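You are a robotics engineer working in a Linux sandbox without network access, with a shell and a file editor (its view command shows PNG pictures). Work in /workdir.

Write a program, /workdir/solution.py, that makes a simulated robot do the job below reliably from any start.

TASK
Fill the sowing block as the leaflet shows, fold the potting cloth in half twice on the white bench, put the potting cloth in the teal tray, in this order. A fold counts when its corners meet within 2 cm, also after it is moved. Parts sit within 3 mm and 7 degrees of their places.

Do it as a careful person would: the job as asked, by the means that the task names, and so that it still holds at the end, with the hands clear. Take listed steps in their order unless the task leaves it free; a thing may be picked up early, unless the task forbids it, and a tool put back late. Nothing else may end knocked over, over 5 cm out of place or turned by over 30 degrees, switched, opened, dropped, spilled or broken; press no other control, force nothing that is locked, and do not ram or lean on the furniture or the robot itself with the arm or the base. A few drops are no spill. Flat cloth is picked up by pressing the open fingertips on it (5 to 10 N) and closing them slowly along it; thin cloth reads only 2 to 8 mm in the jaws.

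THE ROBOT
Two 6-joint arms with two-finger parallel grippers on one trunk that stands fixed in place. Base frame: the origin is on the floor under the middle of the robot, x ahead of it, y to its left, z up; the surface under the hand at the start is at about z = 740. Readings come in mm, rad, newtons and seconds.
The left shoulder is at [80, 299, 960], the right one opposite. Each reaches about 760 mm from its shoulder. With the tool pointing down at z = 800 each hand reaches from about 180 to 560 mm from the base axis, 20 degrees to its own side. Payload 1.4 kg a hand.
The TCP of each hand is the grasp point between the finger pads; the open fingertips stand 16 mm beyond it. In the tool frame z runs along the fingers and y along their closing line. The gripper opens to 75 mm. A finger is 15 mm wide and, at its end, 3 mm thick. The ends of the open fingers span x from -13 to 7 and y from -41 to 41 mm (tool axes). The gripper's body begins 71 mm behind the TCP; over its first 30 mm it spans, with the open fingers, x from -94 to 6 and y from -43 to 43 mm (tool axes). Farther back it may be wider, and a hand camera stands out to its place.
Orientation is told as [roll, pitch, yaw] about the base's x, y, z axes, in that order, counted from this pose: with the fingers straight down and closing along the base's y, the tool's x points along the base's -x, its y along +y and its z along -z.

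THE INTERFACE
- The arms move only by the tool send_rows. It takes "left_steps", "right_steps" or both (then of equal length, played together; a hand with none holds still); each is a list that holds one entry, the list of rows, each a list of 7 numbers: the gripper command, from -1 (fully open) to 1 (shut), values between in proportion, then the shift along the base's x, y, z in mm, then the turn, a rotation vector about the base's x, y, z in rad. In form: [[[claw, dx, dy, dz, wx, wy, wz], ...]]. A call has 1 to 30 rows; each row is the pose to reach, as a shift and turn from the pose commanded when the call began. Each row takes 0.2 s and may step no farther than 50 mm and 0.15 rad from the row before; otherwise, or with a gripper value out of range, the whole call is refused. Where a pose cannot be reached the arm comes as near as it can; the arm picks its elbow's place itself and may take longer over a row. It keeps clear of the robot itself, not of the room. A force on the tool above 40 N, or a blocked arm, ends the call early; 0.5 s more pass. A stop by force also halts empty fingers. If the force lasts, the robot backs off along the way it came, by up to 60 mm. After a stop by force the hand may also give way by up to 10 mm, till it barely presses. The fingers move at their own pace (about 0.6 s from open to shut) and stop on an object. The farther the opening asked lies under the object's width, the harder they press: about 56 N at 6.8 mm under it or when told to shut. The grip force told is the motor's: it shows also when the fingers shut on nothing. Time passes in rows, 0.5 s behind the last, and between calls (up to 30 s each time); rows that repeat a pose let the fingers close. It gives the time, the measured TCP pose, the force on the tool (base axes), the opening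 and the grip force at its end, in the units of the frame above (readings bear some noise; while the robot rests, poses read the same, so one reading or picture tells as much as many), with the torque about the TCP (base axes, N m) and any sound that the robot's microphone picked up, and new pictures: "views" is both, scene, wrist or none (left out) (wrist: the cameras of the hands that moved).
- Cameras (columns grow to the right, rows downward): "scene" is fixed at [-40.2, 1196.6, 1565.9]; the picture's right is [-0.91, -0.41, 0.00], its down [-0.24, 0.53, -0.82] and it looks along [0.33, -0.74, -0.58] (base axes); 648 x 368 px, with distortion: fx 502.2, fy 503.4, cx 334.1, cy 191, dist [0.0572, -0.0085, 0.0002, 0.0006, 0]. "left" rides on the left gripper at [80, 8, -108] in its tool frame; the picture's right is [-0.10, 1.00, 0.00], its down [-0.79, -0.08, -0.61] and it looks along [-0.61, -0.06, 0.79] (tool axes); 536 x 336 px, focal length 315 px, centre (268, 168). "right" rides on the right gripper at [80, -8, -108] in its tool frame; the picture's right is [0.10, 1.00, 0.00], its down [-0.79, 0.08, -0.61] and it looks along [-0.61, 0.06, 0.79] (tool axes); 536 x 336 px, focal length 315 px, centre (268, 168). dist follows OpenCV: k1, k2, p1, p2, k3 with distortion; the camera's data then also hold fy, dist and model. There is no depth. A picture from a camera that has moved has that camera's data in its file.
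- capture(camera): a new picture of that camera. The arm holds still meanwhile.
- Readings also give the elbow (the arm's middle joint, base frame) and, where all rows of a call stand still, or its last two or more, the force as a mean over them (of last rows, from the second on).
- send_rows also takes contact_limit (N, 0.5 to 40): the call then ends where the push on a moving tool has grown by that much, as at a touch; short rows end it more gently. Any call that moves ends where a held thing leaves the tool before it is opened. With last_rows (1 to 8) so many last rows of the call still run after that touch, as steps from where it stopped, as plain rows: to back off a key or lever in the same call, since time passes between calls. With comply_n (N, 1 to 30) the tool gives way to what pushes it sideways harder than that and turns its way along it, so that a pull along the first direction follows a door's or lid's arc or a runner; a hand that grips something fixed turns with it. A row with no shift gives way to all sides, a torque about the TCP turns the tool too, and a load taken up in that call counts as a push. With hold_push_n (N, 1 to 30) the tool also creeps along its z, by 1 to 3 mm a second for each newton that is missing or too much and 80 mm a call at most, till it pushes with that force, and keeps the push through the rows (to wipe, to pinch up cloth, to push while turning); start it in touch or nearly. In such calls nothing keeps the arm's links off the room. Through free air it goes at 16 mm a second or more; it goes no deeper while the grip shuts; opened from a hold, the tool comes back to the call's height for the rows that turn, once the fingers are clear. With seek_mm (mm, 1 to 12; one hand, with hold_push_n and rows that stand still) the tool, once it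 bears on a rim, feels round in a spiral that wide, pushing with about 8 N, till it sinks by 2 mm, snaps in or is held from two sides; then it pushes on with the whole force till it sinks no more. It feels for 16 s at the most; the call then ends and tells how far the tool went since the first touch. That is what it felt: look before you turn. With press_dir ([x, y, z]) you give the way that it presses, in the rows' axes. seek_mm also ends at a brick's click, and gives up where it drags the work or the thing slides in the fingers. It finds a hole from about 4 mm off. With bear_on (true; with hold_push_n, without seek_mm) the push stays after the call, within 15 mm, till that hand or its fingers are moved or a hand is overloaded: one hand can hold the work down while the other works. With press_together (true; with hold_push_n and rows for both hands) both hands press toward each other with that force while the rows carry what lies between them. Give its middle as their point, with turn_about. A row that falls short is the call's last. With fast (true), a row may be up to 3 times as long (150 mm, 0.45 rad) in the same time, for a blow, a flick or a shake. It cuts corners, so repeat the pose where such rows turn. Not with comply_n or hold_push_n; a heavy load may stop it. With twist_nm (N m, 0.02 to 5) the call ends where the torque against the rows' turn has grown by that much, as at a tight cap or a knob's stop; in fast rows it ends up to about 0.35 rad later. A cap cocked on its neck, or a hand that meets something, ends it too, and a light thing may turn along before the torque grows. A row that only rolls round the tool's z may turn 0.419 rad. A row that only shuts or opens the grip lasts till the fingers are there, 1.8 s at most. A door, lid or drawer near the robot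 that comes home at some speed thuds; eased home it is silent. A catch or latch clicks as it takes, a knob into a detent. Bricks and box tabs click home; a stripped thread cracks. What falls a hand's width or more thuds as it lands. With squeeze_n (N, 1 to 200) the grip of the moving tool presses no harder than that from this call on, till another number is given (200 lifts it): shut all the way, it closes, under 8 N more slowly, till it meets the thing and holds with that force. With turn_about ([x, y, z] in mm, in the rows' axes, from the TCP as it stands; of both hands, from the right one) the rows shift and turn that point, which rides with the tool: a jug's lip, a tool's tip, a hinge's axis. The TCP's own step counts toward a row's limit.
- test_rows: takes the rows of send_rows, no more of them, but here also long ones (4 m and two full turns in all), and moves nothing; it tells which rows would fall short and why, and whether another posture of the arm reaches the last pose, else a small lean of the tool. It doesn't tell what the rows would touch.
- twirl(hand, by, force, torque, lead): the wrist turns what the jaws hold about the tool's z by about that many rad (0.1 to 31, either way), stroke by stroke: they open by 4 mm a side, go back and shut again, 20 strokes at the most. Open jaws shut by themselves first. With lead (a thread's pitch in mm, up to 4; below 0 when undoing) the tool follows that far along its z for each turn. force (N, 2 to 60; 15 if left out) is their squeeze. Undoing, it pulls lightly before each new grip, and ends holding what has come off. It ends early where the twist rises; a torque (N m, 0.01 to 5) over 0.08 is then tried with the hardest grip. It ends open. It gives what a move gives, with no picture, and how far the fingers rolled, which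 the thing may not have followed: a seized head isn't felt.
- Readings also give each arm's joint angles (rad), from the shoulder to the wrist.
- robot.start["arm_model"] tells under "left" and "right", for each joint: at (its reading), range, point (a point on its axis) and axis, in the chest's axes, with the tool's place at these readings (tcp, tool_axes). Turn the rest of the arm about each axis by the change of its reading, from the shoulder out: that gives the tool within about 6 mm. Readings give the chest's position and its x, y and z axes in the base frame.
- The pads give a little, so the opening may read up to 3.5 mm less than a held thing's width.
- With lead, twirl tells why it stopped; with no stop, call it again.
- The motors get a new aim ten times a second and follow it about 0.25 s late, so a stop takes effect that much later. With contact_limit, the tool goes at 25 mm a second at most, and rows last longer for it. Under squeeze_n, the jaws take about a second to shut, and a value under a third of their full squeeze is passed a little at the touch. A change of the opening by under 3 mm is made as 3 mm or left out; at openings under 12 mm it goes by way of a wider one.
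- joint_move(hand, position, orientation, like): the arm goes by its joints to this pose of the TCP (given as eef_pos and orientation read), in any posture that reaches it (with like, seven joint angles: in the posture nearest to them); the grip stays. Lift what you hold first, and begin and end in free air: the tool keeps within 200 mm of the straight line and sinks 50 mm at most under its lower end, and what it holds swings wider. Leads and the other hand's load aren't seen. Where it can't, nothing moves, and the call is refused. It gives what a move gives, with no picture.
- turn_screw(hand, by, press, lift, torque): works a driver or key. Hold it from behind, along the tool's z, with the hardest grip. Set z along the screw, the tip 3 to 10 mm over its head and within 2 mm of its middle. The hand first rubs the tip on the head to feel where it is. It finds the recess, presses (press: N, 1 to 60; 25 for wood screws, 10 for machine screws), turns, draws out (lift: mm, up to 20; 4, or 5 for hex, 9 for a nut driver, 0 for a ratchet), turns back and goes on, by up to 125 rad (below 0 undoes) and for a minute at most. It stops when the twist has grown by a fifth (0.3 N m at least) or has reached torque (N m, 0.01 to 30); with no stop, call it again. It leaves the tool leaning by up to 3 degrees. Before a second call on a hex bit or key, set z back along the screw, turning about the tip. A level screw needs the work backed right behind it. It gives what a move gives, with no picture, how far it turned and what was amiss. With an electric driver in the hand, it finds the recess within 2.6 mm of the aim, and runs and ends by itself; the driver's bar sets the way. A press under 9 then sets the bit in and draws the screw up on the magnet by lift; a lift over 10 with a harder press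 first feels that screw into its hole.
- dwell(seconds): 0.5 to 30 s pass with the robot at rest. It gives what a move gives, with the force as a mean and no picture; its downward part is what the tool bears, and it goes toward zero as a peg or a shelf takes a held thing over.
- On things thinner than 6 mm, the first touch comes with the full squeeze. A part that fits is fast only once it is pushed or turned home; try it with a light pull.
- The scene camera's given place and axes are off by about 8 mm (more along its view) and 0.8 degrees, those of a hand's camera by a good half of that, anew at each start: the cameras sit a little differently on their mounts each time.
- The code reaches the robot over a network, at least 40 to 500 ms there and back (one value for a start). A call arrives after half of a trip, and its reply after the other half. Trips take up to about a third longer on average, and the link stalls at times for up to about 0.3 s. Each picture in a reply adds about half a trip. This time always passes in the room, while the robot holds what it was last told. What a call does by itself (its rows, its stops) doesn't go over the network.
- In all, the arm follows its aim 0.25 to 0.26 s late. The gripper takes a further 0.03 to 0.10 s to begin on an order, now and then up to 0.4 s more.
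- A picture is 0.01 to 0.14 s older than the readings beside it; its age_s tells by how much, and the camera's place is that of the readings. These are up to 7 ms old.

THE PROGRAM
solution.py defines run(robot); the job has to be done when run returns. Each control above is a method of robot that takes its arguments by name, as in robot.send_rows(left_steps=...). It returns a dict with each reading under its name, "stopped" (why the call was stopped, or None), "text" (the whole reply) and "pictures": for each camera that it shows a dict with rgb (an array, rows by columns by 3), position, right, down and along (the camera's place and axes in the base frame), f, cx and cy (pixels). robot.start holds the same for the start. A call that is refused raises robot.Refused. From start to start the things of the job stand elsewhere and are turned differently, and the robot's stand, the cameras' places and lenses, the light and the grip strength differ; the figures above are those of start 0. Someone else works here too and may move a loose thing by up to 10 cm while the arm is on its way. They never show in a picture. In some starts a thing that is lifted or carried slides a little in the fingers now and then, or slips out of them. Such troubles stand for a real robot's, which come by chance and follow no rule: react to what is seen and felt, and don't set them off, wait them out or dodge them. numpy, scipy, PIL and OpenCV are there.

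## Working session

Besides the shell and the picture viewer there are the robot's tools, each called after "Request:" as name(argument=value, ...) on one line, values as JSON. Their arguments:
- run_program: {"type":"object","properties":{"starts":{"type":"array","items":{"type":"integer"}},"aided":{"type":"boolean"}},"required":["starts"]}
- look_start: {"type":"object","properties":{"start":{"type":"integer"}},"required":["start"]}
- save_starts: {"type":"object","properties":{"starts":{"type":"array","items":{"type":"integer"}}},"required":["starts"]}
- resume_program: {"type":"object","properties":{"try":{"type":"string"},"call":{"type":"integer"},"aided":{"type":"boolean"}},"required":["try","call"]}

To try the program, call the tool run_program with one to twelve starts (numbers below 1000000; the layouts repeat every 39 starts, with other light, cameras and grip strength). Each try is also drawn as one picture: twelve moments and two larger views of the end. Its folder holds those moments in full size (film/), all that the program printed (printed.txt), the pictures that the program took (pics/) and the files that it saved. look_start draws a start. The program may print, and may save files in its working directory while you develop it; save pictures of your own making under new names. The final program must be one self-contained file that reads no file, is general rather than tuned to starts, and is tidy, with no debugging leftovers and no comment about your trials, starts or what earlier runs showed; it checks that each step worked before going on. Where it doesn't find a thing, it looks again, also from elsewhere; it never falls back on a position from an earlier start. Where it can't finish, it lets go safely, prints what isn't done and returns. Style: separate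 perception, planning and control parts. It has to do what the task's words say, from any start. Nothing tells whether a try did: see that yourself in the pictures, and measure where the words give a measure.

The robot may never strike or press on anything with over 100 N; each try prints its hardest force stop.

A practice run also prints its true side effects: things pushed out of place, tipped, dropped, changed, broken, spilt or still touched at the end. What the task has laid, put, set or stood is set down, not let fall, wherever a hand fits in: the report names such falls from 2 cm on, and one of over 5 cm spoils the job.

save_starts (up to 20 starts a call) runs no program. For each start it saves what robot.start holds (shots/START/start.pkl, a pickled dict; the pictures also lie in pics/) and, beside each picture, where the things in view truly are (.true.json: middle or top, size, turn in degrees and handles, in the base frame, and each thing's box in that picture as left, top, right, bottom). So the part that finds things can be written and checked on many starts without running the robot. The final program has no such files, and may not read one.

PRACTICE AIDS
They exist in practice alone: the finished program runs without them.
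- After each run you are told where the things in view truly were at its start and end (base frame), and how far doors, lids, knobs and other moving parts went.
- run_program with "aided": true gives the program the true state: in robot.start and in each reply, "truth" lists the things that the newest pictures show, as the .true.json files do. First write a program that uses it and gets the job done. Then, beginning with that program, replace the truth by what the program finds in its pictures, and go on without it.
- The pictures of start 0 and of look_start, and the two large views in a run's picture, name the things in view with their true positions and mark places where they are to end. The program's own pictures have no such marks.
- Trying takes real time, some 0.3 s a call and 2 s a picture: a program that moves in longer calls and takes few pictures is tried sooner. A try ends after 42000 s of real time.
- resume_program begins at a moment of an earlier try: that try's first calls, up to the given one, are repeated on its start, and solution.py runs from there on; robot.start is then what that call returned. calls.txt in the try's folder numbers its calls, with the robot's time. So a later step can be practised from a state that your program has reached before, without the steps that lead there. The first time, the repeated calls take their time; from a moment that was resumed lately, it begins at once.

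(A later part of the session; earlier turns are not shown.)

```bash
cd /workdir && cat src/10_things.py src/40_plan.py src/70_survey.py
```

```text
# ======================================================================================================
# The things: hand, block and parts
# ======================================================================================================

BENCH = 740.0
TRUNK_MIDDLE, TRUNK_HALF = np.array([0.0, 0.0, 827.0]), np.array([160.0, 430.0, 33.0])


def line_points(start, end, step):
    """Points along a line, away from its ends, and its direction at each."""
    start, end = np.asarray(start, float), np.asarray(end, float)
    count = max(2, int(np.linalg.norm(end - start) / step))
    shares = np.arange(1, count + 1)[:, None] / (count + 1)
    return start + (end - start) * shares, np.tile(unit(end - start), (count, 1))


def joined(pieces):
    return tuple(np.concatenate(column) for column in zip(*pieces))


class Hand:
    """The gripper's shape in the tool frame."""

    OPEN = 75.0
    TIP = 16.0
    FINGER_OUTLINE = np.array([[6.4, 23, -50], [6, 7.2, -11.3], [5.9, 2.4, 16], [5, 0, 16], [-5.2, 0, 16],
                               [-17.2, 0, 2.9], [-40.7, 0, -33]])

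    @classmethod
    def outline(cls, gap):
        corners = [(cls.FINGER_OUTLINE + [0, gap / 2, 0]) * [1, side, 1] for side in (1, -1)]
        return joined(line_points(a, b, 2.5) for finger in corners for a, b in zip(finger, finger[1:]))

    @classmethod
    def hulls(cls, gap):
        """Convex pieces that together cover what the hand's own camera sees of it."""
        tip = [[6, 0, 16], [6, 2.4, 16], [-5.2, 0, 16], [-17.2, 0, 2.9], [6, 7.2, -11.3], [6, 0, -11.3], [-27, 0, -12]]
        root = [[6, 7.2, -11.3], [6, 0, -11.3], [-27, 0, -12], [6.4, 23, -50], [6.4, 24, -70], [6, 0, -70], [-65, 0, -70]]
        plate = grid_of([8, -30], [-70, 70], [-63, -75])
        return [(np.array(piece) + [0, gap / 2, 0]) * [1, side, 1] for piece in (tip, root) for side in (1, -1)] + [plate]

    @classmethod
    def balls(cls, gap):
        """Rows of x, y, z and radius that fill the fingers, the body and the camera."""
        rows = []
        for z in (14.5, 9, 2, -6, -15, -25, -36, -48, -58):
            back = np.interp(z, [-47, -33, -14, 4, 16], [-88, -58, -38, -19, -7])
            radius = np.interp(z, [-50, -11, 16], [23, 7.2, 2.6]) / 2
            for x in np.linspace(back + radius, 6 - radius, int((6 - back) / (4 + radius)) + 1):
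                rows += [[x, side * (gap / 2 + radius), z, radius] for side in (1, -1)]
        rows += [[x, y, -77, 15] for x in (-82, -57, -32, -7) for y in (-42, -14, 14, 42)]
        rows += [[x, 0, -122, 9] for x in (0, 18, 36, 54, 72)]
        return np.array(rows + [[90, 0, -122, 24], [-44, 0, -115, 36], [-44, 0, -185, 70]])


class Block:
    """The sowing block. Its frame lies in the middle of its top, with y toward the colour marks."""

    HALF = np.array([128.0, 58.0])
    HEIGHT = 28.0
    TOP = BENCH + HEIGHT
    CHAMFER = 1.2
    HOLE_DEPTH = 18.0
    HOLES = np.array([[x, y, 0.0] for y in (30, -30) for x in (-102, -51, 0, 51, 102)])
    BORES = np.array([24, 24, 24, 24, 24, 38, 32, 28, 31, 26]) / 2
    CORNERS = np.c_[HALF * [[-1, -1], [1, -1], [1, 1], [-1, 1]], np.zeros(4)]

    @classmethod
    def outline(cls, eye):
        """The edges seen from a point: points and directions."""
        pieces = []
        for a, b in zip(cls.CORNERS, np.roll(cls.CORNERS, -1, 0)):
            pieces.append(line_points(a, b, 4))
            if (eye - a) @ np.cross(b - a, UP) > 0:
                pieces.append(line_points(a - cls.HEIGHT * UP, b - cls.HEIGHT * UP, 4))
        for hole in cls.HOLES[:5]:
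            mark = hole + [[-12, 16.5, 0.2], [12, 16.5, 0.2], [12, 25, 0.2], [-12, 25, 0.2]]
            pieces += [line_points(a, b, 3) for a, b in zip(mark, np.roll(mark, -1, 0))]
        turns = about(2, np.arange(32) * np.pi / 16)
        for hole, bore in zip(cls.HOLES, cls.BORES):
            inner = hole + turns[..., 0] * bore - cls.CHAMFER * UP
            covered = ((eye - inner) * turns[..., 0]).sum(1) > (eye - inner)[:, 2]
            pieces.append((np.where(covered[:, None], hole + turns[..., 0] * (bore + cls.CHAMFER), inner), turns[..., 1]))
        return joined(pieces)

    @classmethod
    def hull(cls):
        return np.r_[cls.CORNERS, cls.CORNERS - cls.HEIGHT * UP]

    @classmethod
    def distance(cls, points):
        """Distance from points in the block's frame to its body."""
        beyond = np.abs(points + cls.HEIGHT / 2 * UP) - np.r_[cls.HALF, cls.HEIGHT / 2]
        return np.linalg.norm(np.maximum(beyond, 0), axis=-1) + np.minimum(beyond.max(-1), 0)


# ======================================================================================================
# Planning: reach, clearance, ways and viewpoints
# ======================================================================================================

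CARRY_HEIGHT = 850.0


def reachable(kinematics, joints):
    return ((joints > kinematics.LIMITS[:, 0]) & (joints < kinematics.LIMITS[:, 1])).all(-1)


def segment_distance(points, start, end):
    span = end - start
    share = np.clip(((points - start) * span).sum(-1) / (span * span).sum(-1), 0, 1)
    return np.linalg.norm(points - start - span * share[..., None], axis=-1)


def body_clearance(kinematics, joints, gap=45.0):
    """Room between the hand and the robot's trunk and the arm's own links."""
    fingers = [[x, side * (gap / 2 + y), z, radius] for side in (1, -1)
               for x, y, z, radius in ((0, 0, 10, 6), (0, 4, -18, 6), (-5, 12, -55, 11), (-9, 8, -80, 15), (-79, 8, -77, 15))]
    balls = np.array([*fingers, [90, 0, -122, 22], [45, 0, -122, 8], [-44, 0, -115, 36]])
    centres = apply(kinematics.forward(joints), balls[:, :3])
    chain = kinematics.chain(joints)[..., None, :]
    trunk = np.linalg.norm(np.maximum(np.abs(centres - TRUNK_MIDDLE) - TRUNK_HALF, 0), axis=-1)
    foot = segment_distance(centres, kinematics.base - 100 * UP, kinematics.base) - 38
    upper = segment_distance(centres, chain[..., 0, :, :], chain[..., 1, :, :]) - 42
    fore = segment_distance(centres, chain[..., 1, :, :], chain[..., 2, :, :]) - 38
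    return (np.minimum.reduce([trunk, foot, upper, fore]) - balls[:, 3]).min(-1)


def joint_way(kinematics, start, end, step=40.0):
    """Evenly spaced joint values after start up to end, in steps that one row can take."""
    poses = kinematics.forward(np.linspace(start, end, 13))
    shift = np.linalg.norm(np.diff(poses[:, :3, 3], axis=0), axis=1).max()
    turn = np.linalg.norm(rotvec(poses[1:, :3, :3] @ np.swapaxes(poses[:-1, :3, :3], 1, 2)), axis=1).max()
    return np.linspace(start, end, int(12 * max(shift / step, turn / 0.125)) + 2)[1:]


class Lookouts:
    """Postures of an arm from which its camera looks down on the bench from a safe height."""

    def __init__(self, rig):
        self.rig, kinematics = rig, rig.kinematics
        side = np.sign(kinematics.base[1])
        table = grid_of(np.arange(220, 541, 53), side * np.arange(-40, 641, 68), (895, 940, 985, 1030),
                        np.arange(-120, 121, 20) * DEG, np.arange(-22, 45, 11) * DEG)
        joints = kinematics.inverse(tool_pose(table[:, :3], table[:, 3], table[:, 4]))
        joints = joints[reachable(kinematics, joints) & (joints[:, 2] > 0.5)]
        self.joints = joints[body_clearance(kinematics, joints) > 35]

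    def sight(self, points, gap, postures=None, load=()):
        """For each posture and point: 1 if seen from close by, less from afar or at a slant, 0 if hidden."""
        lens, cameras = self.rig.lens, self.rig.tool(self.joints if postures is None else postures) @ self.rig.mount
        seen = sample(lens.free_of(self.rig.mount, [*Hand.hulls(gap), *load], 18), lens.project(cameras, points))
        rays = cameras[:, None, :3, 3] - points
        distance = np.linalg.norm(rays, axis=2)
        behind_trunk = (points[:, 0] + rays[..., 0] * (860 - points[:, 2]) / rays[..., 2]) < 178
        for hull in load:
            seen *= apply(cameras @ np.linalg.inv(self.rig.mount), hull)[..., 2:].min(1) > CARRY_HEIGHT - 6
        return seen * ~behind_trunk * soft(distance, 800, 330) * soft(rays[..., 2] / distance, 0.3, 0.55)

    def covering(self, points, gap, count, taken=(), load=()):
        """Postures that together show the points best, each unlike the others and those taken before."""
        sight, need, chosen = self.sight(points, gap, load=load), np.ones(len(points)), list(taken)
        for _ in range(count):
            novelty = np.ones(len(sight))
            for joints in chosen:
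                novelty *= 1 - 0.7 * np.exp(-((self.joints - joints)**2).sum(1))
            best = (sight @ need * novelty).argmax()
            need *= 1 - 0.65 * sight[best]
            chosen.append(self.joints[best])
        return chosen[len(taken):]

    def near(self, points, gap, joints, load=()):
        """The given posture if it shows the points well, or else a similar one that does."""
        postures = np.r_[[joints], self.joints]
        apart = np.linalg.norm((postures - joints) * [2, 1.5, 1, 1, 1.5, 0.7], axis=1)
        rating = self.sight(points, gap, postures, load).mean(1) - 0.2 * apart - 0.15 * (apart > 0)
        return postures[rating.argmax()]

    def spread(self, points, gap, count, taken):
        """Postures that show nearly all of the points and lie far apart in the joints."""
        sight = self.sight(points, gap).mean(1)
        pool, chosen = self.joints[sight > 0.72 * sight.max()], list(taken)
        for _ in range(count):
            apart = np.linalg.norm((pool[:, None] - np.array(chosen)) * [1.5, 1.5, 1, 1, 1.5, 0.7], axis=2)
            chosen.append(pool[apart.min(1).argmax()])
        return chosen[len(taken):]


def shortest_tour(start, stops):
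    stops, tour = list(stops), [start]
    while stops:
        tour.append(stops.pop(int(np.argmin([np.abs(stop - tour[-1]).max() for stop in stops]))))
    return tour[1:]


def high_way(kinematics, start, end, load=(), floor=CARRY_HEIGHT):
    """Joint values from one raised posture to another, bowed upward to keep the hand and its load above floor."""
    way, balls = joint_way(kinematics, start, end), np.array([*Hand.balls(40), *([*point, 0] for hull in load for point in hull)])
    bow = np.sin(np.linspace(0, np.pi, len(way) + 1)[1:, None])
    best = (-np.inf, way)
    for back, out in itertools.product((0, 0.1, 0.2, 0.35), (0, 0.25, 0.5)):
        trial = way + bow * [0, -back, 0, -out, 0, 0]
        height = (apply(kinematics.forward(trial), balls[:, :3])[..., 2] - balls[:, 3]).min(1)
        room = min(height.min() - min(floor, height[0], height[-1]) + 2, body_clearance(kinematics, trial).min() - 20, 0)
        if room > best[0]:
            best = (room, trial)
    stops = np.r_[[start], best[1]]
    return np.concatenate([joint_way(kinematics, a, b, 48) for a, b in zip(stops, stops[1:])])


# ======================================================================================================
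# The job
# ======================================================================================================

class Workplace:
    """What is known of the things on the bench, and the looking that keeps it up to date."""

    def __init__(self, robot):
        self.body = Body(robot)
        self.left, self.right = self.body.arms
        self.lookouts = {arm: Lookouts(arm.rig) for arm in self.body.arms}
        self.block, self.places, self.seated = None, {}, []
        self.first_views = [View(robot.start["pictures"][arm.side], arm.rig, arm.joints, arm.gap) for arm in self.body.arms]

    def park(self, arm):
        side = np.sign(arm.kinematics.base[1])
        self.body.travel(arm, arm.kinematics.inverse(tool_pose([270, side * 520, 980], side * 0.5, 0.1)))

    def look_from(self, arm, joints, gap=0.0):
        self.body.travel(arm, joints, None if arm.load else gap)
        return self.body.look(arm)

    def fit_mounts(self):
        for arm, view in zip(self.body.arms, self.first_views):
            others = iter(self.lookouts[arm].covering(np.array([[400, arm.kinematics.base[1], BENCH]]), Hand.OPEN, 3))
            while not arm.rig.fit_mount(view):
                joints = next(others, None)
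                if joints is None:
                    raise Failure(f"the {arm.side} camera does not show its fingers")
                view = self.look_from(arm, joints, Hand.OPEN)

    def sight_block(self, view):
        """The empty block in a picture of a camera that may be some degrees off; None if it is not there."""
        def fits():
            if self.block is not None:
                yield align([(view, view.free)], Block.outline, self.block, spread_of(25, 4 * DEG), (9, 6, 4, 3, 2, 1.5))
                yaws = heading(self.block[:3, 0]) + np.arange(-12, 13, 3) * DEG
                for pitch in (0, 4, -4, 8, -8):
                    view.place(pitch * DEG)
                    yield find_block(view, lambda pose: view.free, self.block[:2, 3], 60, yaws)
            for pitch in (0, 5, -5):
                view.place(pitch * DEG)
                yield find_block(view, lambda pose: view.free, np.array([590, 330]), 240, np.arange(0, 180, 4) * DEG, (0, np.pi))

        return next((fit for fit in fits() if fit.support > 0.72 and fit.count > 200), None)

    def survey(self):
        """Find the block and calibrate both arms on it; gives the left camera's pictures."""
        self.fit_mounts()
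        sightings, views = [], []

        def note(view):
            views.append(view)
            fit = self.sight_block(view)
            if fit is not None:
                sightings.append(Sighting(view, fit, sightings[-1].stay if sightings else 0))
                self.block, misses = calibrate(sightings)
                if misses[-1] > 7 and len(sightings) > 1:
                    sightings[-1].stay += 1
                    self.block, misses = calibrate(sightings)
                say('block',round(fit.support,2),fit.count,'stay',sightings[-1].stay,'misses',misses.round(1))  # DEV

        self.park(self.right)
        area = grid_of(np.arange(450, 760, 40), np.arange(120, 600, 40), [Block.TOP])
        for joints in self.lookouts[self.left].covering(area, 0.0, 5):
            if self.block is None:
                note(self.look_from(self.left, joints))
        if self.block is None:
            raise Failure("the sowing block was not found")
        for arm in self.body.arms:
            taken = [arm.joints]
            while (missing := 7 - sum(sighting.rig is arm.rig for sighting in sightings)) > 0:
                if len(taken) > 20:
                    raise Failure(f"the {arm.side} camera does not recognise the sowing block")
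                postures = self.lookouts[arm].spread(apply(self.block, np.r_[Block.HOLES, Block.CORNERS]), 0.0, missing, taken)
                taken += postures
                for joints in shortest_tour(arm.joints, postures):
                    note(self.look_from(arm, joints))
            self.park(arm)
        self.sightings=sightings  # DEV
        for view in views:
            view.place()
        return [view for view in views if view.rig is self.left.rig]


    def obstacles(self, *without):
        places = {**self.places, **{part: seat_of(self.block, part) for part in self.seated}}
        return Obstacles(self.block, {part: pose for part, pose in places.items() if part not in without})

    def usable(self, view, part=None, before=None, block=None):
        """The pixels that neither the load nor another known part covers; with before, only parts nearer than that count."""
        eye = view.camera[:3, 3]
        reach = np.inf if before is None else np.linalg.norm(before - eye)
        places = {**self.places, **{other: seat_of(self.block if block is None else block, other) for other in self.seated}}
        hulls = [other.hull(pose) for other, pose in places.items() if other is not part and np.linalg.norm(pose[:3, 3] - eye) < reach]
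        return view.free_of(hulls + [apply(view.tool, hull) for hull in view.load])

    def find_part(self, part, views, fallen):
        """The best fit and its rating for a part that stands on the bench or, if fallen, stands or lies anywhere."""
        spots = grid_of(np.arange(165, 800, 5), np.arange(-120, 680, 5), [BENCH])
        on_block = Block.distance(apply(np.linalg.inv(self.block), spots + 10 * UP)) < 0
        spots[on_block, 2] = Block.TOP
        sights = [(view, self.usable(view, part)) for view in views]
        count = 10 if "milky" in part.materials else 4
        found = search_part(sights, part, pose_of(spots if fallen else spots[~on_block]), spread_of([5, 5, 0.5], 0.5 * DEG), count)
        if fallen and found[1] < 0.6:
            poses = np.concatenate([pose_of(spots[k % 2::2], about(2, k * np.pi / 12)) @ part.lying() for k in range(24)])
            lying = search_part(sights[-6:], part, poses, spread_of([5, 5, 2], 5 * DEG), count)
            found = max(found, lying, key=lambda entry: entry[1])
        say('found',part.name,found[0].pose[:3,3],found[0].pose[:3,2],round(found[1],2))  # DEV
        return found

    def look_over(self, points, count, taken=()):
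        arm = self.left
        postures = self.lookouts[arm].covering(points, arm.gap if arm.load else 0.0, count, [view.joints for view in taken], arm.load)
        return [self.look_from(arm, joints) for joints in shortest_tour(arm.joints, postures)]

    def look_for_parts(self, views=(), fallen=False, held=None):
        """Look the bench over till all loose parts are found, closer and from other sides where one is in doubt."""
        self.places, views = {}, list(views)
        area = grid_of(np.arange(170, 720, 30), np.arange(40, 620, 30), [BENCH + 40])
        views += self.look_over(area, 5, views)
        for needed in (0.56, 0.52, 0.47, 0.42):
            doubts = []
            for part in sorted(PARTS, key=lambda part: "milky" in part.materials):
                if part not in [*self.seated, *self.places, held]:
                    fit, rating = self.find_part(part, views, fallen or needed < 0.55)
                    if rating > needed:
                        self.places[part] = fit.pose
                    else:
                        doubts.append(part.hull(fit.pose))
            if not doubts:
                return
            views += self.look_over(area * [1, 1.25, 1] - [0, 130, 0], 3, views) + self.look_over(np.concatenate(doubts), 2, views)

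    def look_for_block(self):
        """Find the block near where it was, with whatever sits in it."""
        views = []
        for count in range(5):
            around = self.block[:3, 3] + level_shifts(120 + 20 * count, 30)
            views += self.look_over(around, 1, views)
            view = views[-1]
            yaws = heading(self.block[:3, 0]) + np.arange(-45, 46, 3) * DEG

            def usable_at(pose):
                return self.usable(view, block=pose_of([0, 0, 0]) if pose is None else pose)

            fit = align([(view, usable_at(self.block))], Block.outline, self.block, spread_of(5, DEG), (9, 6, 4, 3, 2, 1.5))
            if fit.support < 0.7:
                fit = find_block(view, usable_at, self.block[:2, 3], 140, yaws)
            say('block again',fit.pose[:3,3],round(fit.support,2),fit.count); mark(view,'block',Block.outline,fit.pose)  # DEV
            if fit.support > 0.7 and fit.count > 100:
                self.block = levelled(fit.pose)
                return views
        raise Failure("the sowing block was not found again")

    def check_seated(self):
        """Look at the block from three sides and strike off the parts that do not sit in their holes."""
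        views = self.look_for_block()
        views += self.look_over(apply(self.block, Block.HOLES + 30 * UP), 3, views)
        for part in list(self.seated):
            seat = seat_of(self.block, part)
            sights = [(view, self.usable(view, part, seat[:3, 3])) for view in views]
            fit, rating = fit_part(sights, part, seat, spread_of(2, DEG), Block.HOLE_DEPTH + 2)
            miss = twist_between(seat, fit.pose)
            say('seated',part.name,miss/[1,1,1,DEG,DEG,DEG],round(fit.support,2),round(rating,2))  # DEV
            if rating < 0.3 or np.linalg.norm(miss[:3]) > 6:
                self.seated.remove(part)
        return views

    def refit_part(self, part, view):
        """The part's pose in a close picture, or as known if too little of it shows; raises if it is not there."""
        pose = self.obstacles().places[part]
        usable = self.usable(view, part, pose[:3, 3])
        if shown_share(view, usable, part, pose) < 0.4:
            say('  refit',part.name,'hidden'); mark(view,'part',part.outline,pose,usable)  # DEV
            return pose
        sunk = (Block.HOLE_DEPTH + 2) * (part in self.seated)
        guess = snap(view, usable, lambda eye: part.outline(eye, sunk), pose, level_shifts(7, 0.5))[0]
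        fit, rating = fit_part([(view, usable)], part, guess, spread_of([2, 2, 0.7], DEG if pose[2, 2] > 0.95 else 3 * DEG), sunk)
        say('  refit',part.name,twist_between(pose,fit.pose)/[1,1,1,DEG,DEG,DEG],round(rating,2),round(fit.support,2),fit.count); mark(view,'part',part.outline,fit.pose,usable)  # DEV
        if fit.support < 0.42 or rating < 0.22:
            raise Failure(f"the {part.name} is not where it was")
        upright = fit.pose[2, 2] > np.cos(2 * DEG)
        return pose_of(fit.pose[:3, 3]) if upright else fit.pose

    def refit_block(self, view):
        """The block's pose in a close picture, which also updates its place; raises if it is not where it was."""
        usable = self.usable(view)
        fit = align([(view, usable)], Block.outline, self.block, spread_of([2, 2, 0.4], np.array([0.15, 0.15, 0.5]) * DEG), (9, 6, 4, 3, 2, 1.5))
        say('  block',twist_between(self.block,fit.pose)/[1,1,1,DEG,DEG,DEG],round(fit.support,2),fit.count); mark(view,'block',Block.outline,fit.pose,usable)  # DEV
        if fit.support < 0.5:
            raise Failure("the block is not where it was")
        self.block = levelled(fit.pose)
        return fit.pose
```

```bash
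cd /workdir && sed -n 1,125p src/20_see.py; cat dev/tags.py dev/lg.sh; cat dev/mkcal.py; tail -c 1200 dev/cals.py
```

```text
# ======================================================================================================
# Perception: pictures and edges
# ======================================================================================================

def sample(image, pixels):
    """The image's values at sub-pixel places of any array shape; zero outside."""
    flat = np.zeros((-(-max(pixels.size, 2) // 1024) * 512, 2), np.float32)
    count = pixels.size // 2
    flat[:count] = pixels.reshape(-1, 2)
    values = cv2.remap(image, flat.reshape(-1, 512, 2), None, cv2.INTER_LINEAR)
    return values.reshape(len(flat), -1)[:count].reshape(pixels.shape[:-1] + image.shape[2:])


def soft(value, low, high):
    """0 at low, 1 at high, linear between."""
    return np.clip((value - low) / (high - low), 0, 1).astype(np.float32)


class Lens:
    """A pinhole camera model."""

    def __init__(self, picture):
        self.focal = picture["f"]
        self.centre = np.array([picture["cx"], picture["cy"]]) - 0.5
        self.shape = picture["rgb"].shape[:2]

    def project(self, camera, points):
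        local = apply(np.linalg.inv(camera), points)
        pixels = local[..., :2] / np.maximum(local[..., 2:], 1.0) * self.focal + self.centre
        return np.clip(pixels, -5000, 5000)

    def free_of(self, camera, hulls, margin=3):
        """1 where none of the convex bodies covers the picture, with a margin in pixels."""
        free = np.ones(self.shape, np.uint8)
        for hull in hulls:
            if apply(np.linalg.inv(camera), hull)[:, 2].min() > 5:
                cv2.fillConvexPoly(free, cv2.convexHull(np.round(self.project(camera, hull)).astype(np.int32)), 0)
        kernel = np.ones((2 * margin + 1,) * 2, np.uint8)
        return cv2.erode(free, kernel, borderType=cv2.BORDER_CONSTANT, borderValue=0).astype(np.float32)


class View:
    """A picture of a hand camera, with colours told relative to the bench's white."""

    def __init__(self, picture, rig, joints, gap, load=()):
        self.rig, self.lens, self.joints, self.gap, self.load = rig, rig.lens, joints, gap, load
        rgb = picture["rgb"].astype(np.float32)
        self.edges = cv2.GaussianBlur(np.sqrt(rgb + 8), (0, 0), 0.7)
        right, down = (cv2.Sobel(self.edges, -1, *order, scale=1 / 8) for order in ((1, 0), (0, 1)))
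        self.tensor = cv2.GaussianBlur(np.dstack([(right * right).sum(2), (right * down).sum(2), (down * down).sum(2)]), (0, 0), 1.2)
        self.place()
        smooth = cv2.GaussianBlur(rgb, (0, 0), 0.8) + 6
        relative = smooth / self.bench_white(smooth)
        self.light = relative.mean(2)
        self.red = np.log(relative[..., 0] / relative[..., 1])
        self.blue = np.log(relative[..., 2] / relative[..., 1])

    def place(self, pitch=0.0):
        """Take the camera's pose from the rig's present calibration, with the wrist pitched by so much more."""
        self.tool = self.rig.tool(self.joints + pitch * np.eye(6)[3])
        self.camera = self.tool @ self.rig.mount
        pixels = grid_of(*map(np.arange, self.lens.shape))[:, ::-1]
        beyond = np.abs(self.on_plane(pixels, TRUNK_MIDDLE[2] + TRUNK_HALF[2]) - TRUNK_MIDDLE) - TRUNK_HALF
        past_trunk = (beyond[:, :2].max(1) > 8) | (self.camera[0, 3] > 250) | (self.camera[2, 3] < 860)
        self.free = self.lens.free_of(self.rig.mount, Hand.hulls(self.gap)) * past_trunk.reshape(self.lens.shape)

    def bench_white(self, rgb):
        pixels = grid_of(np.arange(0, self.lens.shape[1], 4), np.arange(0, self.lens.shape[0], 4))
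        colours, spots = sample(rgb, pixels), self.on_plane(pixels, BENCH)
        plain = ((sample(self.free, pixels) > 0.5) & (colours.max(1) < 1.35 * colours.min(1)) & (colours[:, 1] > 100)
                 & (np.abs(spots[:, 0] - 450) < 300) & (np.abs(spots[:, 1]) < 650))
        if plain.sum() > 150:
            self.rig.white = np.median(colours[plain], 0)
        return self.rig.white

    def project(self, points):
        return self.lens.project(self.camera, points)

    def on_plane(self, pixels, height):
        rays = np.concatenate([(pixels - self.lens.centre) / self.lens.focal, np.ones_like(pixels[..., :1])], -1)
        rays = rays @ self.camera[:3, :3].T
        return self.camera[:3, 3] + rays * (height - self.camera[2, 3]) / np.minimum(rays[..., 2:], -1e-3)

    def free_of(self, hulls, margin=2):
        return self.free * self.lens.free_of(self.camera, hulls, margin)

    def normals(self, points, directions):
        """Pixels of points on an edge, and the edge's normals in the picture."""
        pixels = self.project(points)
        along = unit(self.project(points + directions * 0.5) - pixels)
        return pixels, along[..., ::-1] * [1, -1]

    def find_edges(self, pixels, normals, reach):
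        """Offset and weight of the strongest colour edge within reach along each normal."""
        steps = np.arange(-reach - 0.5, reach + 0.51, 0.25)
        profile = sample(self.edges, pixels[:, None] + steps[:, None] * normals[:, None])
        slope, steps = np.linalg.norm(profile[:, 4:] - profile[:, :-4], axis=2), steps[2:-2]
        peak, strength = slope.argmax(1), slope.max(1)
        crest = np.maximum(slope - 0.8 * strength[:, None], 0) * (np.abs(steps - steps[peak, None]) < 1.1)
        offsets = (crest * steps).sum(1) / (crest.sum(1) + 1e-9)
        return offsets, np.minimum(strength / 1.2, 1) * (peak > 0) * (peak < len(steps) - 1)


@dataclass
class Fit:
    pose: np.ndarray
    covariance: np.ndarray
    support: float
    count: int


def spread_of(shift, turn, axes=np.eye(3)):
    """Information matrix of a pose known to these standard deviations along and about the axes."""
    scaled = np.kron(np.eye(2), axes) / np.r_[np.broadcast_to(shift, 3), np.broadcast_to(turn, 3)]
    return scaled @ scaled.T


def snap(view, usable, outline, pose, shifts):
    """Of the shifted poses, the one whose outline lies on the strongest edges, and that strength from 0 to 1."""
    points, directions = outline(apply(np.linalg.inv(pose), view.camera[:3, 3]))
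    normals = view.normals(apply(pose, points), directions @ pose[:3, :3].T)[1]
    pixels = view.project(apply(pose, points) + shifts[:, None])
    step = np.linalg.norm(sample(view.edges, pixels + 0.8 * normals) - sample(view.edges, pixels - 0.8 * normals), axis=2)
"""tags.py cols scale crop RUN_startN... tag:offset... : pictures after SHOT tags"""
from common import *; import re,sys
cols,scale,crop=int(sys.argv[1]),float(sys.argv[2]),sys.argv[3]; runs=[a for a in sys.argv[4:] if '_start' in a]; tags=[a.split(':') for a in sys.argv[4:] if '_start' not in a]; ims=[]
for run in runs:
    L=calls(run); log=open(f'/workdir/runs/{run}/log.txt').read()
    for tag,o in tags:
        for m in re.finditer(r'SHOT '+tag+r' (\d+)',log):
            c,p=list(L[int(m.group(1))+int(o)][2]['pictures'].items())[0]; im=p['rgb'] if c=='scene' else p['rgb'][::-1,::-1]
            im={'c':im[110:320,160:380],'w':im[60:],'a':im}[crop]; ims.append(label(cv2.resize(im,None,fx=scale,fy=scale,interpolation=cv2.INTER_AREA if scale<1 else cv2.INTER_CUBIC),f'{run[:3]}/{run[9:]} {tag} {c[0]}'))
save('a.png',grid(ims,cols))
#!/bin/bash
# lg.sh RUN [pattern] : compact logs
for d in /workdir/runs/$1_start*; do echo "== ${d##*_start}"; grep -v settle $d/log.txt | grep -E "${2:-.}" | cut -c1-${3:-170} | sed 's/^\[[0-9]* [0-9]*s\] *//; s/SHOT //; s/; the commanded.*//'; done
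"""collect calibrations of earlier runs into dev/cals.py (dev builds only)"""
import glob,pickle,os,numpy as np
out={}
for p in sorted(glob.glob('/workdir/runs/*/cal.pkl')):
    c=pickle.load(open(p,'rb'))
    if len(c['rigs']['left'][0])!=22 or '_start' not in p: continue
    st=pickle.load(open(os.path.dirname(p)+'/log.pkl','rb'))[2]
    if st['time_s']>0: continue
    key=tuple(round(v) for v in st['left_eef_pos']+st['right_eef_pos'])
    out[key]=(int(os.path.dirname(p).split('start')[1]),c['block'].round(4).tolist(),{s:(e.round(6).tolist(),m.round(6).tolist()) for s,(e,m) in c['rigs'].items()})
open('/workdir/dev/cals.py','w').write('CALS='+repr(out)+'''
def begin(robot):
    robot=Recorder(robot); W=Workplace(robot); st=robot.start; here=np.array(st['left_eef_pos']+st['right_eef_pos'])
    c=[v for k,v in CALS.items() if np.abs(here-k).max()<2]
    if c:
        W.number,B,rigs=c[0]; W.block=np.array(B)
        for a in W.body.arms:
            a.rig.errors,m=map(np.array,rigs[a.side]); a.rig.mount=pose_of(m[:3,3],rot(rotvec(m[:3,:3])))
        W.views=[]
    else: W.views=W.survey(); W.number=None
    pickle.dump(dict(block=W.block,rigs={a.side:(a.rig.errors,a.rig.mount) for a in W.body.arms}),open('cal.pkl','wb'))
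    return robot,W
''')
print(sorted(v[0] for v in out.values()))
0.095343, -1.481117, 0.001397, -0.000492, 0.000413], [[-0.098322, -0.78483, -0.611861, 77.916844], [0.995146, -0.074934, -0.063796, 2.24556], [0.00422, -0.615164, 0.788388, -108.439751], [0.0, 0.0, 0.0, 1.0]]), 'right': ([24.316613, -9.383515, 1.922102, -0.003468, -0.019205, -0.008076, 0.017204, 0.000944, 0.00349, 0.083048, 0.008531, 0.090759, 0.006299, 0.006191, 0.018591, 0.006605, 1.001831, -0.369289, -1.26164, -0.000389, 0.003342, 0.00101], [[0.105378, -0.78917, -0.605067, 76.929913], [0.994418, 0.086889, 0.059861, -9.754413], [0.005333, -0.607997, 0.793921, -99.163085], [0.0, 0.0, 0.0, 1.0]])})}
def begin(robot):
    robot=Recorder(robot); W=Workplace(robot); st=robot.start; here=np.array(st['left_eef_pos']+st['right_eef_pos'])
    c=[v for k,v in CALS.items() if np.abs(here-k).max()<2]
    if c:
        W.number,B,rigs=c[0]; W.block=np.array(B)
        for a in W.body.arms:
            a.rig.errors,m=map(np.array,rigs[a.side]); a.rig.mount=pose_of(m[:3,3],rot(rotvec(m[:3,:3])))
        W.views=[]
    else: W.views=W.survey(); W.number=None
    pickle.dump(dict(block=W.block,rigs={a.side:(a.rig.errors,a.rig.mount) for a in W.body.arms}),open('cal.pkl','wb'))
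    return robot,W
```

```bash
cd /workdir; ls runs | sed 's/_start.*//' | sort | uniq -c | awk '{printf "%s:%s ",$2,$1}'; cat dev/x5.py dev/x7.py | cut -c1-260
```

```text
003:1 004:1 005:3 006:1 007:1 008:1 009:1 010:1 011:1 012:2 013:1 014:1 015:1 016:1 017:1 018:6 019:3 020:6 021:6 022:6 023:2 024:5 025:2 026:7 027:3 028:4 029:5 030:6 031:4 032:5 033:5 035:6 036:6 037:6 def run(robot):
    x=X(robot)
    try:
        C=slay(x); x.overview('end',C.mean(0)+[80,0,0])
    except Exception: say('FAILED',traceback.format_exc())

def run(robot):
    x=X(robot); R=x.R; x.W.park(x.L); closing='y' if x.W.number==12 else 'x'; gap=22
    try:
        for k,u in enumerate(range(18,110,5)):
            C=x.shot('',quiet=True); C[:,2]=741; ey=unit(C[0]-C[1]); ex=np.cross(ey,UP)
            spot=C[1]+(ey*u+ex*20 if closing=='y' else ex*u+ey*100); yaw=heading(ex if closing=='y' else ey)
            P={R:tilted(R,[spot],yaw)[0]}
            if k==0: x.above({R:spot},{R:yaw},gap)
            x.B.follow(R,[shifted(P[R],8*UP)],12,rest=1); x.B.settle(R,shifted(P[R],8*UP),[0,0,16],1.5,4)
            say('u',u); x.pinch(P,lift=12); x.shot('',R,quiet=True); say('   top',x.top)
            x.B.follow(R,[shifted(P[R],-5*UP)],10,touching=True); x.release([R],gap+8,[0,0,30]); x.B.grip(R,gap)
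    except Exception: say('FAILED',traceback.format_exc())
```

```bash
cd /workdir && dev/lg.sh 036 'laid|RESULT|pinch|hang|spun|rolled|open|\{' 150; dev/lg.sh 037 'laid|RESULT|hang2|pinched2|open|\{' 150
```

```text
== 133
{'roll': 14, 'gaps': (66, 66)}
pinch f [[[-0,1,1],[-1,0,-1]],[[-1,1,1],[-1,0,-1]]] lv -0.2 0.5 gap 2.5 2.0
pinched1 14 206,57,2 240,-265,1 541,-238,1 504,83,1 top 27 g 2.5 2.0
hang1 21 511,82,37 513,-242,35 518,-247,36 525,75,45 top 206 g 2.5 2.0
laid1 25 438,82,1 438,-242,1 439,-249,3 435,75,3 top 26 g 2.5 2.0
RESULT1 [ 3.  7. -1.  7.] 0
rolled [-14.  -1.   5.]
rolled 44 437,81,1 437,-242,1 432,-246,3 430,71,3 top 15 g 25.5 75.0
RESULT1 [ 7. 10.  5.  4.] 0
spun 54 268,70,1 561,-69,1 563,-76,3 274,59,3 top 16 g 25.5 75.0
RESULT1 [ 7. 10.  5.  5.] 65
spun 64 216,17,1 535,-16,1 539,-22,3 226,8,3 top 15 g 25.5 75.0
RESULT1 [ 8. 11.  6.  5.] 84
open edge 3.577198 tube 165.92677
pinch f [[[-0,1,-0],[-3,1,-1]],[[-1,2,-0],[-3,1,-1]]] lv -0.4 0.5 gap 3.0 3.0
pinched2 84 235,4,1 504,-7,1 505,-8,2 253,-9,3 top 41 g 2.8 3.0
hang2 91 494,-46,18 530,-11,57 534,-12,55 499,-34,53 top 207 g 2.8 3.0
laid2 95 470,-54,9 440,-6,1 441,-6,3 430,-39,1 top 37 g 2.8 3.0
RESULT2 held 57.0
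RESULT2 56.0
== 16
{'seq': 25, 'gaps': (66, 66)}
pinch f [[[1,-0,1],[0,0,-0]],[[2,-0,1],[-1,-0,-0]]] lv -0.0 0.3 gap 2.4 2.2
pinched1 15 208,57,2 241,-265,1 540,-241,1 507,81,1 top 27 g 2.2 2.2
hang1 22 519,81,36 517,-243,37 522,-247,38 533,75,45 top 207 g 2.2 2.2
laid1 26 444,76,1 435,-248,1 436,-254,3 441,69,3 top 25 g 2.4 2.2
RESULT1 [ 3.  7. -1.  6.] -1
spun 44 248,44,1 556,-57,1 562,-58,3 254,40,3 top 18 g 25.4 75.1
RESULT1 [ 2.  7. -1.  6.] 72
spun 56 220,10,1 538,-18,1 544,-18,3 227,7,3 top 18 g 25.4 75.1
RESULT1 [ 2.  7. -0.  6.] 85
open edge 7.617256 tube 160.11774
pinch f [[[-3,-0,-1]],[[-2,1,-0]]] lv 0.5 gap 4.6
pinch f [[[-0,1,0]],[[-0,1,0]]] lv -0.4 gap 8.1
pinched2 83 259,5,1 511,-19,1 513,-19,3 281,1,2 top 48 g 3.5 4.1
hang2 90 508,-18,39 542,-15,48 547,-10,52 506,-22,60 top 204 g 3.5 4.1
laid2 94 443,-15,1 439,-9,1 438,-3,2 414,-16,1 top 41 g 3.5 4.1
RESULT2 held 29.0
RESULT2 28.0
== 172
{'force': 28, 'gaps': (75, 75), 'rate': 4}
pinch f [[[-0,1,1],[-2,1,-1]],[[-0,1,1],[-3,-1,-1]]] lv -0.3 0.4 gap 2.3 2.3
pinched1 14 208,57,2 239,-265,1 540,-241,1 506,81,1 top 26 g 2.3 2.3
hang1 21 521,81,37 515,-243,37 520,-247,38 533,75,46 top 207 g 2.3 2.3
laid1 25 441,82,1 441,-242,1 441,-248,3 438,75,3 top 25 g 2.3 2.3
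RESULT1 [3. 7. 0. 6.] 0
spun 43 260,62,1 557,-68,1 562,-70,3 265,57,3 top 18 g 25.5 74.9
RESULT1 [ 3.  7. -0.  5.] 67
spun 56 214,11,1 534,-20,1 540,-20,3 220,7,3 top 18 g 25.5 74.9
RESULT1 [ 3.  6. -1.  6.] 85
open edge 9.238594 tube 160.62837
pinch f [[[-6,7,-7],[-8,-1,-5]],[[-3,6,-7],[-12,-3,-5]]] lv -1.4 1.6 gap 4.6 3.0
pinched2 75 247,8,1 505,-13,1 507,-11,3 252,1,3 top 40 g 4.2 3.0
hang2 82 524,-36,19 524,-10,47 532,-5,48 513,-23,45 top 201 g 4.2 3.0
laid2 86 465,-38,1 442,-9,1 443,-5,2 433,-24,1 top 39 g 4.2 3.0
RESULT2 held 40.0
RESULT2 39.0
== 211
{'arch': 8, 'gaps': (66, 66)}
pinch f [[[1,-0,1],[-1,0,-1]],[[1,-0,1],[-3,-1,-1]]] lv -0.1 0.4 gap 2.1 2.1
pinched1 15 210,58,2 240,-264,1 540,-241,1 507,81,1 top 26 g 2.1 2.1
hang1 22 511,81,38 516,-243,40 521,-247,41 538,75,46 top 210 g 2.1 2.1
laid1 26 443,78,1 438,-246,1 439,-252,3 441,71,3 top 25 g 2.1 2.1
RESULT1 [ 2.  6. -1.  6.] -1
RESULT1 [ 2.  7. -1.  6.] -1
spun 54 251,50,1 554,-66,1 560,-67,3 257,46,3 top 18 g 74.5 75.0
RESULT1 [ 2.  7. -1.  6.] 69
spun 65 215,6,1 539,-15,1 545,-14,3 222,3,3 top 18 g 74.5 75.0
RESULT1 [ 3.  7. -1.  6.] 87
open edge 8.65918 tube 158.28386
pinch f [[[1,1,1],[-4,-1,-1]],[[4,0,0],[-4,-2,-1]]] lv 0.1 0.7 gap 6.2 7.7
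pinched2 86 242,-8,1 507,-5,1 513,-4,3 258,-11,3 top 39 g 3.4 2.9
hang2 93 483,-32,30 528,-6,48 541,-2,50 487,-33,48 top 200 g 3.2 2.9
laid2 97 457,-40,5 443,-5,1 445,-2,2 435,-33,1 top 36 g 3.2 2.9
RESULT2 held 40.0
RESULT2 40.0
== 55
{'seq': 45, 'gaps': (66, 66)}
pinch f [[[-1,0,0],[-3,0,-1]],[[-2,1,0],[-1,-0,-1]]] lv -0.2 0.6 gap 2.2 2.2
pinched1 13 207,57,2 241,-265,1 541,-240,1 505,82,1 top 24 g 2.2 2.2
hang1 20 518,79,38 511,-244,41 518,-249,40 534,73,47 top 210 g 2.2 2.2
laid1 24 441,79,1 435,-244,1 436,-250,3 438,72,3 top 24 g 2.2 2.2
RESULT1 [ 3.  7. -1.  6.] -1
spun 42 251,50,1 552,-70,1 558,-71,3 257,45,3 top 18 g 25.2 75.0
RESULT1 [ 2.  7. -1.  6.] 69
spun 52 215,5,1 537,-18,1 543,-17,3 222,2,3 top 18 g 25.2 75.0
RESULT1 [ 3.  7. -1.  6.] 86
open edge 9.820877 tube 159.27426
pinch f [[[-3,-2,-1]],[[-3,-0,-1]]] lv 0.8 gap 2.8
pinch f [[[-1,3,-2]],[[-3,4,-3]]] lv -0.4 gap 4.8
pinched2 83 233,-36,1 488,-14,1 489,-13,3 245,-34,2 top 67 g 3.2 2.8
hang2 90 485,-41,32 509,-11,70 511,-22,72 485,-44,46 top 211 g 3.2 2.8
laid2 94 425,-36,1 414,-2,1 418,-8,2 412,-52,1 top 45 g 3.2 2.8
RESULT2 held 50.0
RESULT2 56.0
== 94
{'roll': 14, 'gaps': (48, 56)}
pinch f [[[0,-1,1],[-2,0,-0]],[[0,-0,1],[-1,-0,-0]]] lv -0.1 0.3 gap 2.2 2.2
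pinched1 12 208,58,2 240,-265,1 540,-239,1 503,82,1 top 24 g 2.2 1.9
hang1 19 512,80,36 517,-242,37 523,-247,37 531,74,44 top 206 g 2.2 1.9
laid1 23 441,79,1 437,-245,1 438,-251,3 438,73,3 top 24 g 2.2 2.2
RESULT1 [ 3.  6. -1.  6.] 0
rolled [-13.  -1.   6.]
rolled 41 440,79,1 436,-244,1 430,-249,2 434,68,3 top 14 g 25.0 72.6
RESULT1 [ 6. 11.  6.  5.] -1
spun 54 281,75,1 561,-88,1 561,-95,2 288,62,3 top 15 g 25.0 74.9
RESULT1 [ 8. 13.  6.  4.] 60
spun 66 224,20,1 537,-24,1 541,-30,2 235,10,3 top 16 g 25.0 74.9
RESULT1 [ 8. 12.  5.  5.] 82
open edge 0.11302948 tube 167.68787
pinch f [[[-0,3,0],[-3,-1,-1]],[[1,2,-0],[-2,1,-2]]] lv -0.2 0.7 gap 2.9 3.5
pinched2 88 243,19,1 526,-33,1 526,-39,2 252,7,3 top 26 g 2.9 3.5
hang2 95 510,-9,37 513,-17,38 536,-21,42 507,-26,45 top 200 g 2.9 3.5
laid2 99 455,-4,1 458,-10,2 458,-14,4 439,-19,1 top 31 g 2.9 3.5
RESULT2 held 22.0
RESULT2 22.0
== 133
{'gaps': (44, 56), 'bin': 7, 'force': 12}
laid1 27 298,87,3 303,-237,2 304,-241,1 307,82,1 top 23 g 2.0 2.0
RESULT1 [-11.   5.  -2.   3.] 0
RESULT1 [-11.   4.  -1.   3.] 37
RESULT1 [-12.   2.  -1.   6.] 64
open edge -2.2355309 tube 163.76042
pinched2 84 205,-88,2 466,-207,3 467,-209,1 212,-79,1 top 33 g 3.0 2.0
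hang2 91 502,-164,40 531,-117,39 524,-128,34 505,-150,33 top 206 g 3.0 2.0
laid2 95 400,-201,1 415,-163,6 427,-168,1 416,-182,1 top 53 g 3.0 2.0
RESULT2 44.0
== 16
{}
laid1 29 299,87,3 303,-237,2 306,-240,1 310,83,1 top 24 g 1.9 2.2
RESULT1 [-10.   4.  -3.   3.] 0
RESULT1 [-11.   4.  -3.   3.] 41
RESULT1 [-14.   4.  -3.   3.] 66
open edge -2.0088158 tube 162.39606
pinched2 84 205,-98,1 474,-207,3 474,-206,1 213,-86,1 top 27 g 3.2 3.5
hang2 91 509,-167,39 525,-129,42 524,-137,38 510,-155,36 top 203 g 3.2 3.5
laid2 95 459,-158,1 463,-123,6 466,-125,4 465,-142,2 top 25 g 3.2 3.2
RESULT2 36.0
== 172
{'gaps': (52, 60), 'tin': 24}
laid1 28 297,87,4 302,-237,2 306,-242,1 306,82,1 top 26 g 1.9 1.9
RESULT1 [-9.  6. -5.  5.] 0
RESULT1 [-10.   6.  -4.   6.] 48
RESULT1 [-14.   4.  -5.   6.] 67
open edge 7.5803833 tube 152.17302
pinched2 82 209,-95,3 480,-200,2 481,-199,1 221,-83,1 top 35 g 3.0 3.0
hang2 89 494,-164,39 528,-127,42 527,-124,38 500,-143,38 top 204 g 3.0 3.0
laid2 93 415,-187,1 422,-159,7 430,-154,4 424,-165,1 top 50 g 3.0 3.0
RESULT2 35.0
== 211
{'spin': -1, 'xe': 505}
laid1 31 353,90,3 352,-234,2 357,-237,1 369,86,1 top 26 g 2.0 2.1
RESULT1 [-16.   4.  -6.   3.] -1
RESULT1 [-15.   4.  -7.   4.] -50
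RESULT1 [-14.  -1.  -8.  11.] -58
open edge 10.01226 tube 150.5805
pinched2 90 460,67,3 218,-61,2 208,-79,1 456,59,1 top 34 g 8.1 2.9
hang2 97 537,-141,14 467,-86,11 451,-96,1 499,-95,12 top 200 g 0.0 2.8
laid2 101 473,-137,1 364,-62,1 391,-111,1 459,-82,23 top 52 g 0.0 2.9
RESULT2 137.0
== 55
{'spin': -1}
laid1 27 298,86,3 301,-238,2 304,-242,1 309,82,1 top 26 g 2.2 2.2
RESULT1 [-11.   4.  -3.   3.] 0
RESULT1 [-3. -4. -7. 13.] -33
RESULT1 [ 16. -17. -16.  40.] -54
open edge 16.759216 tube 147.05515
pinched2 84 434,54,2 225,-78,1 202,-111,1 418,72,2 top 34 g 2.2 4.5
hang2 91 533,-82,30 499,-41,74 493,-50,31 531,3,69 top 211 g 2.2 4.5
laid2 95 473,-90,15 404,-24,1 441,-47,1 439,2,2 top 52 g 2.2 4.5
RESULT2 97.0
== 94
{'xe': 505, 'gaps': (48, 48), 'tin': 20}
laid1 26 347,85,4 353,-238,2 356,-242,1 358,80,1 top 26 g 2.2 2.2
RESULT1 [-11.   5.  -3.   4.] 0
RESULT1 [-11.   4.  -3.   3.] 60
RESULT1 [-11.   4.  -3.   4.] 80
open edge 8.725502 tube 155.91074
pinched2 88 223,-145,4 509,-178,2 510,-177,1 229,-135,1 top 29 g 3.2 3.5
hang2 95 498,-161,39 523,-142,46 522,-137,38 503,-153,38 top 207 g 2.9 3.5
laid2 99 450,-164,1 453,-142,7 461,-136,4 457,-150,2 top 29 g 2.9 3.5
RESULT2 29.0
```

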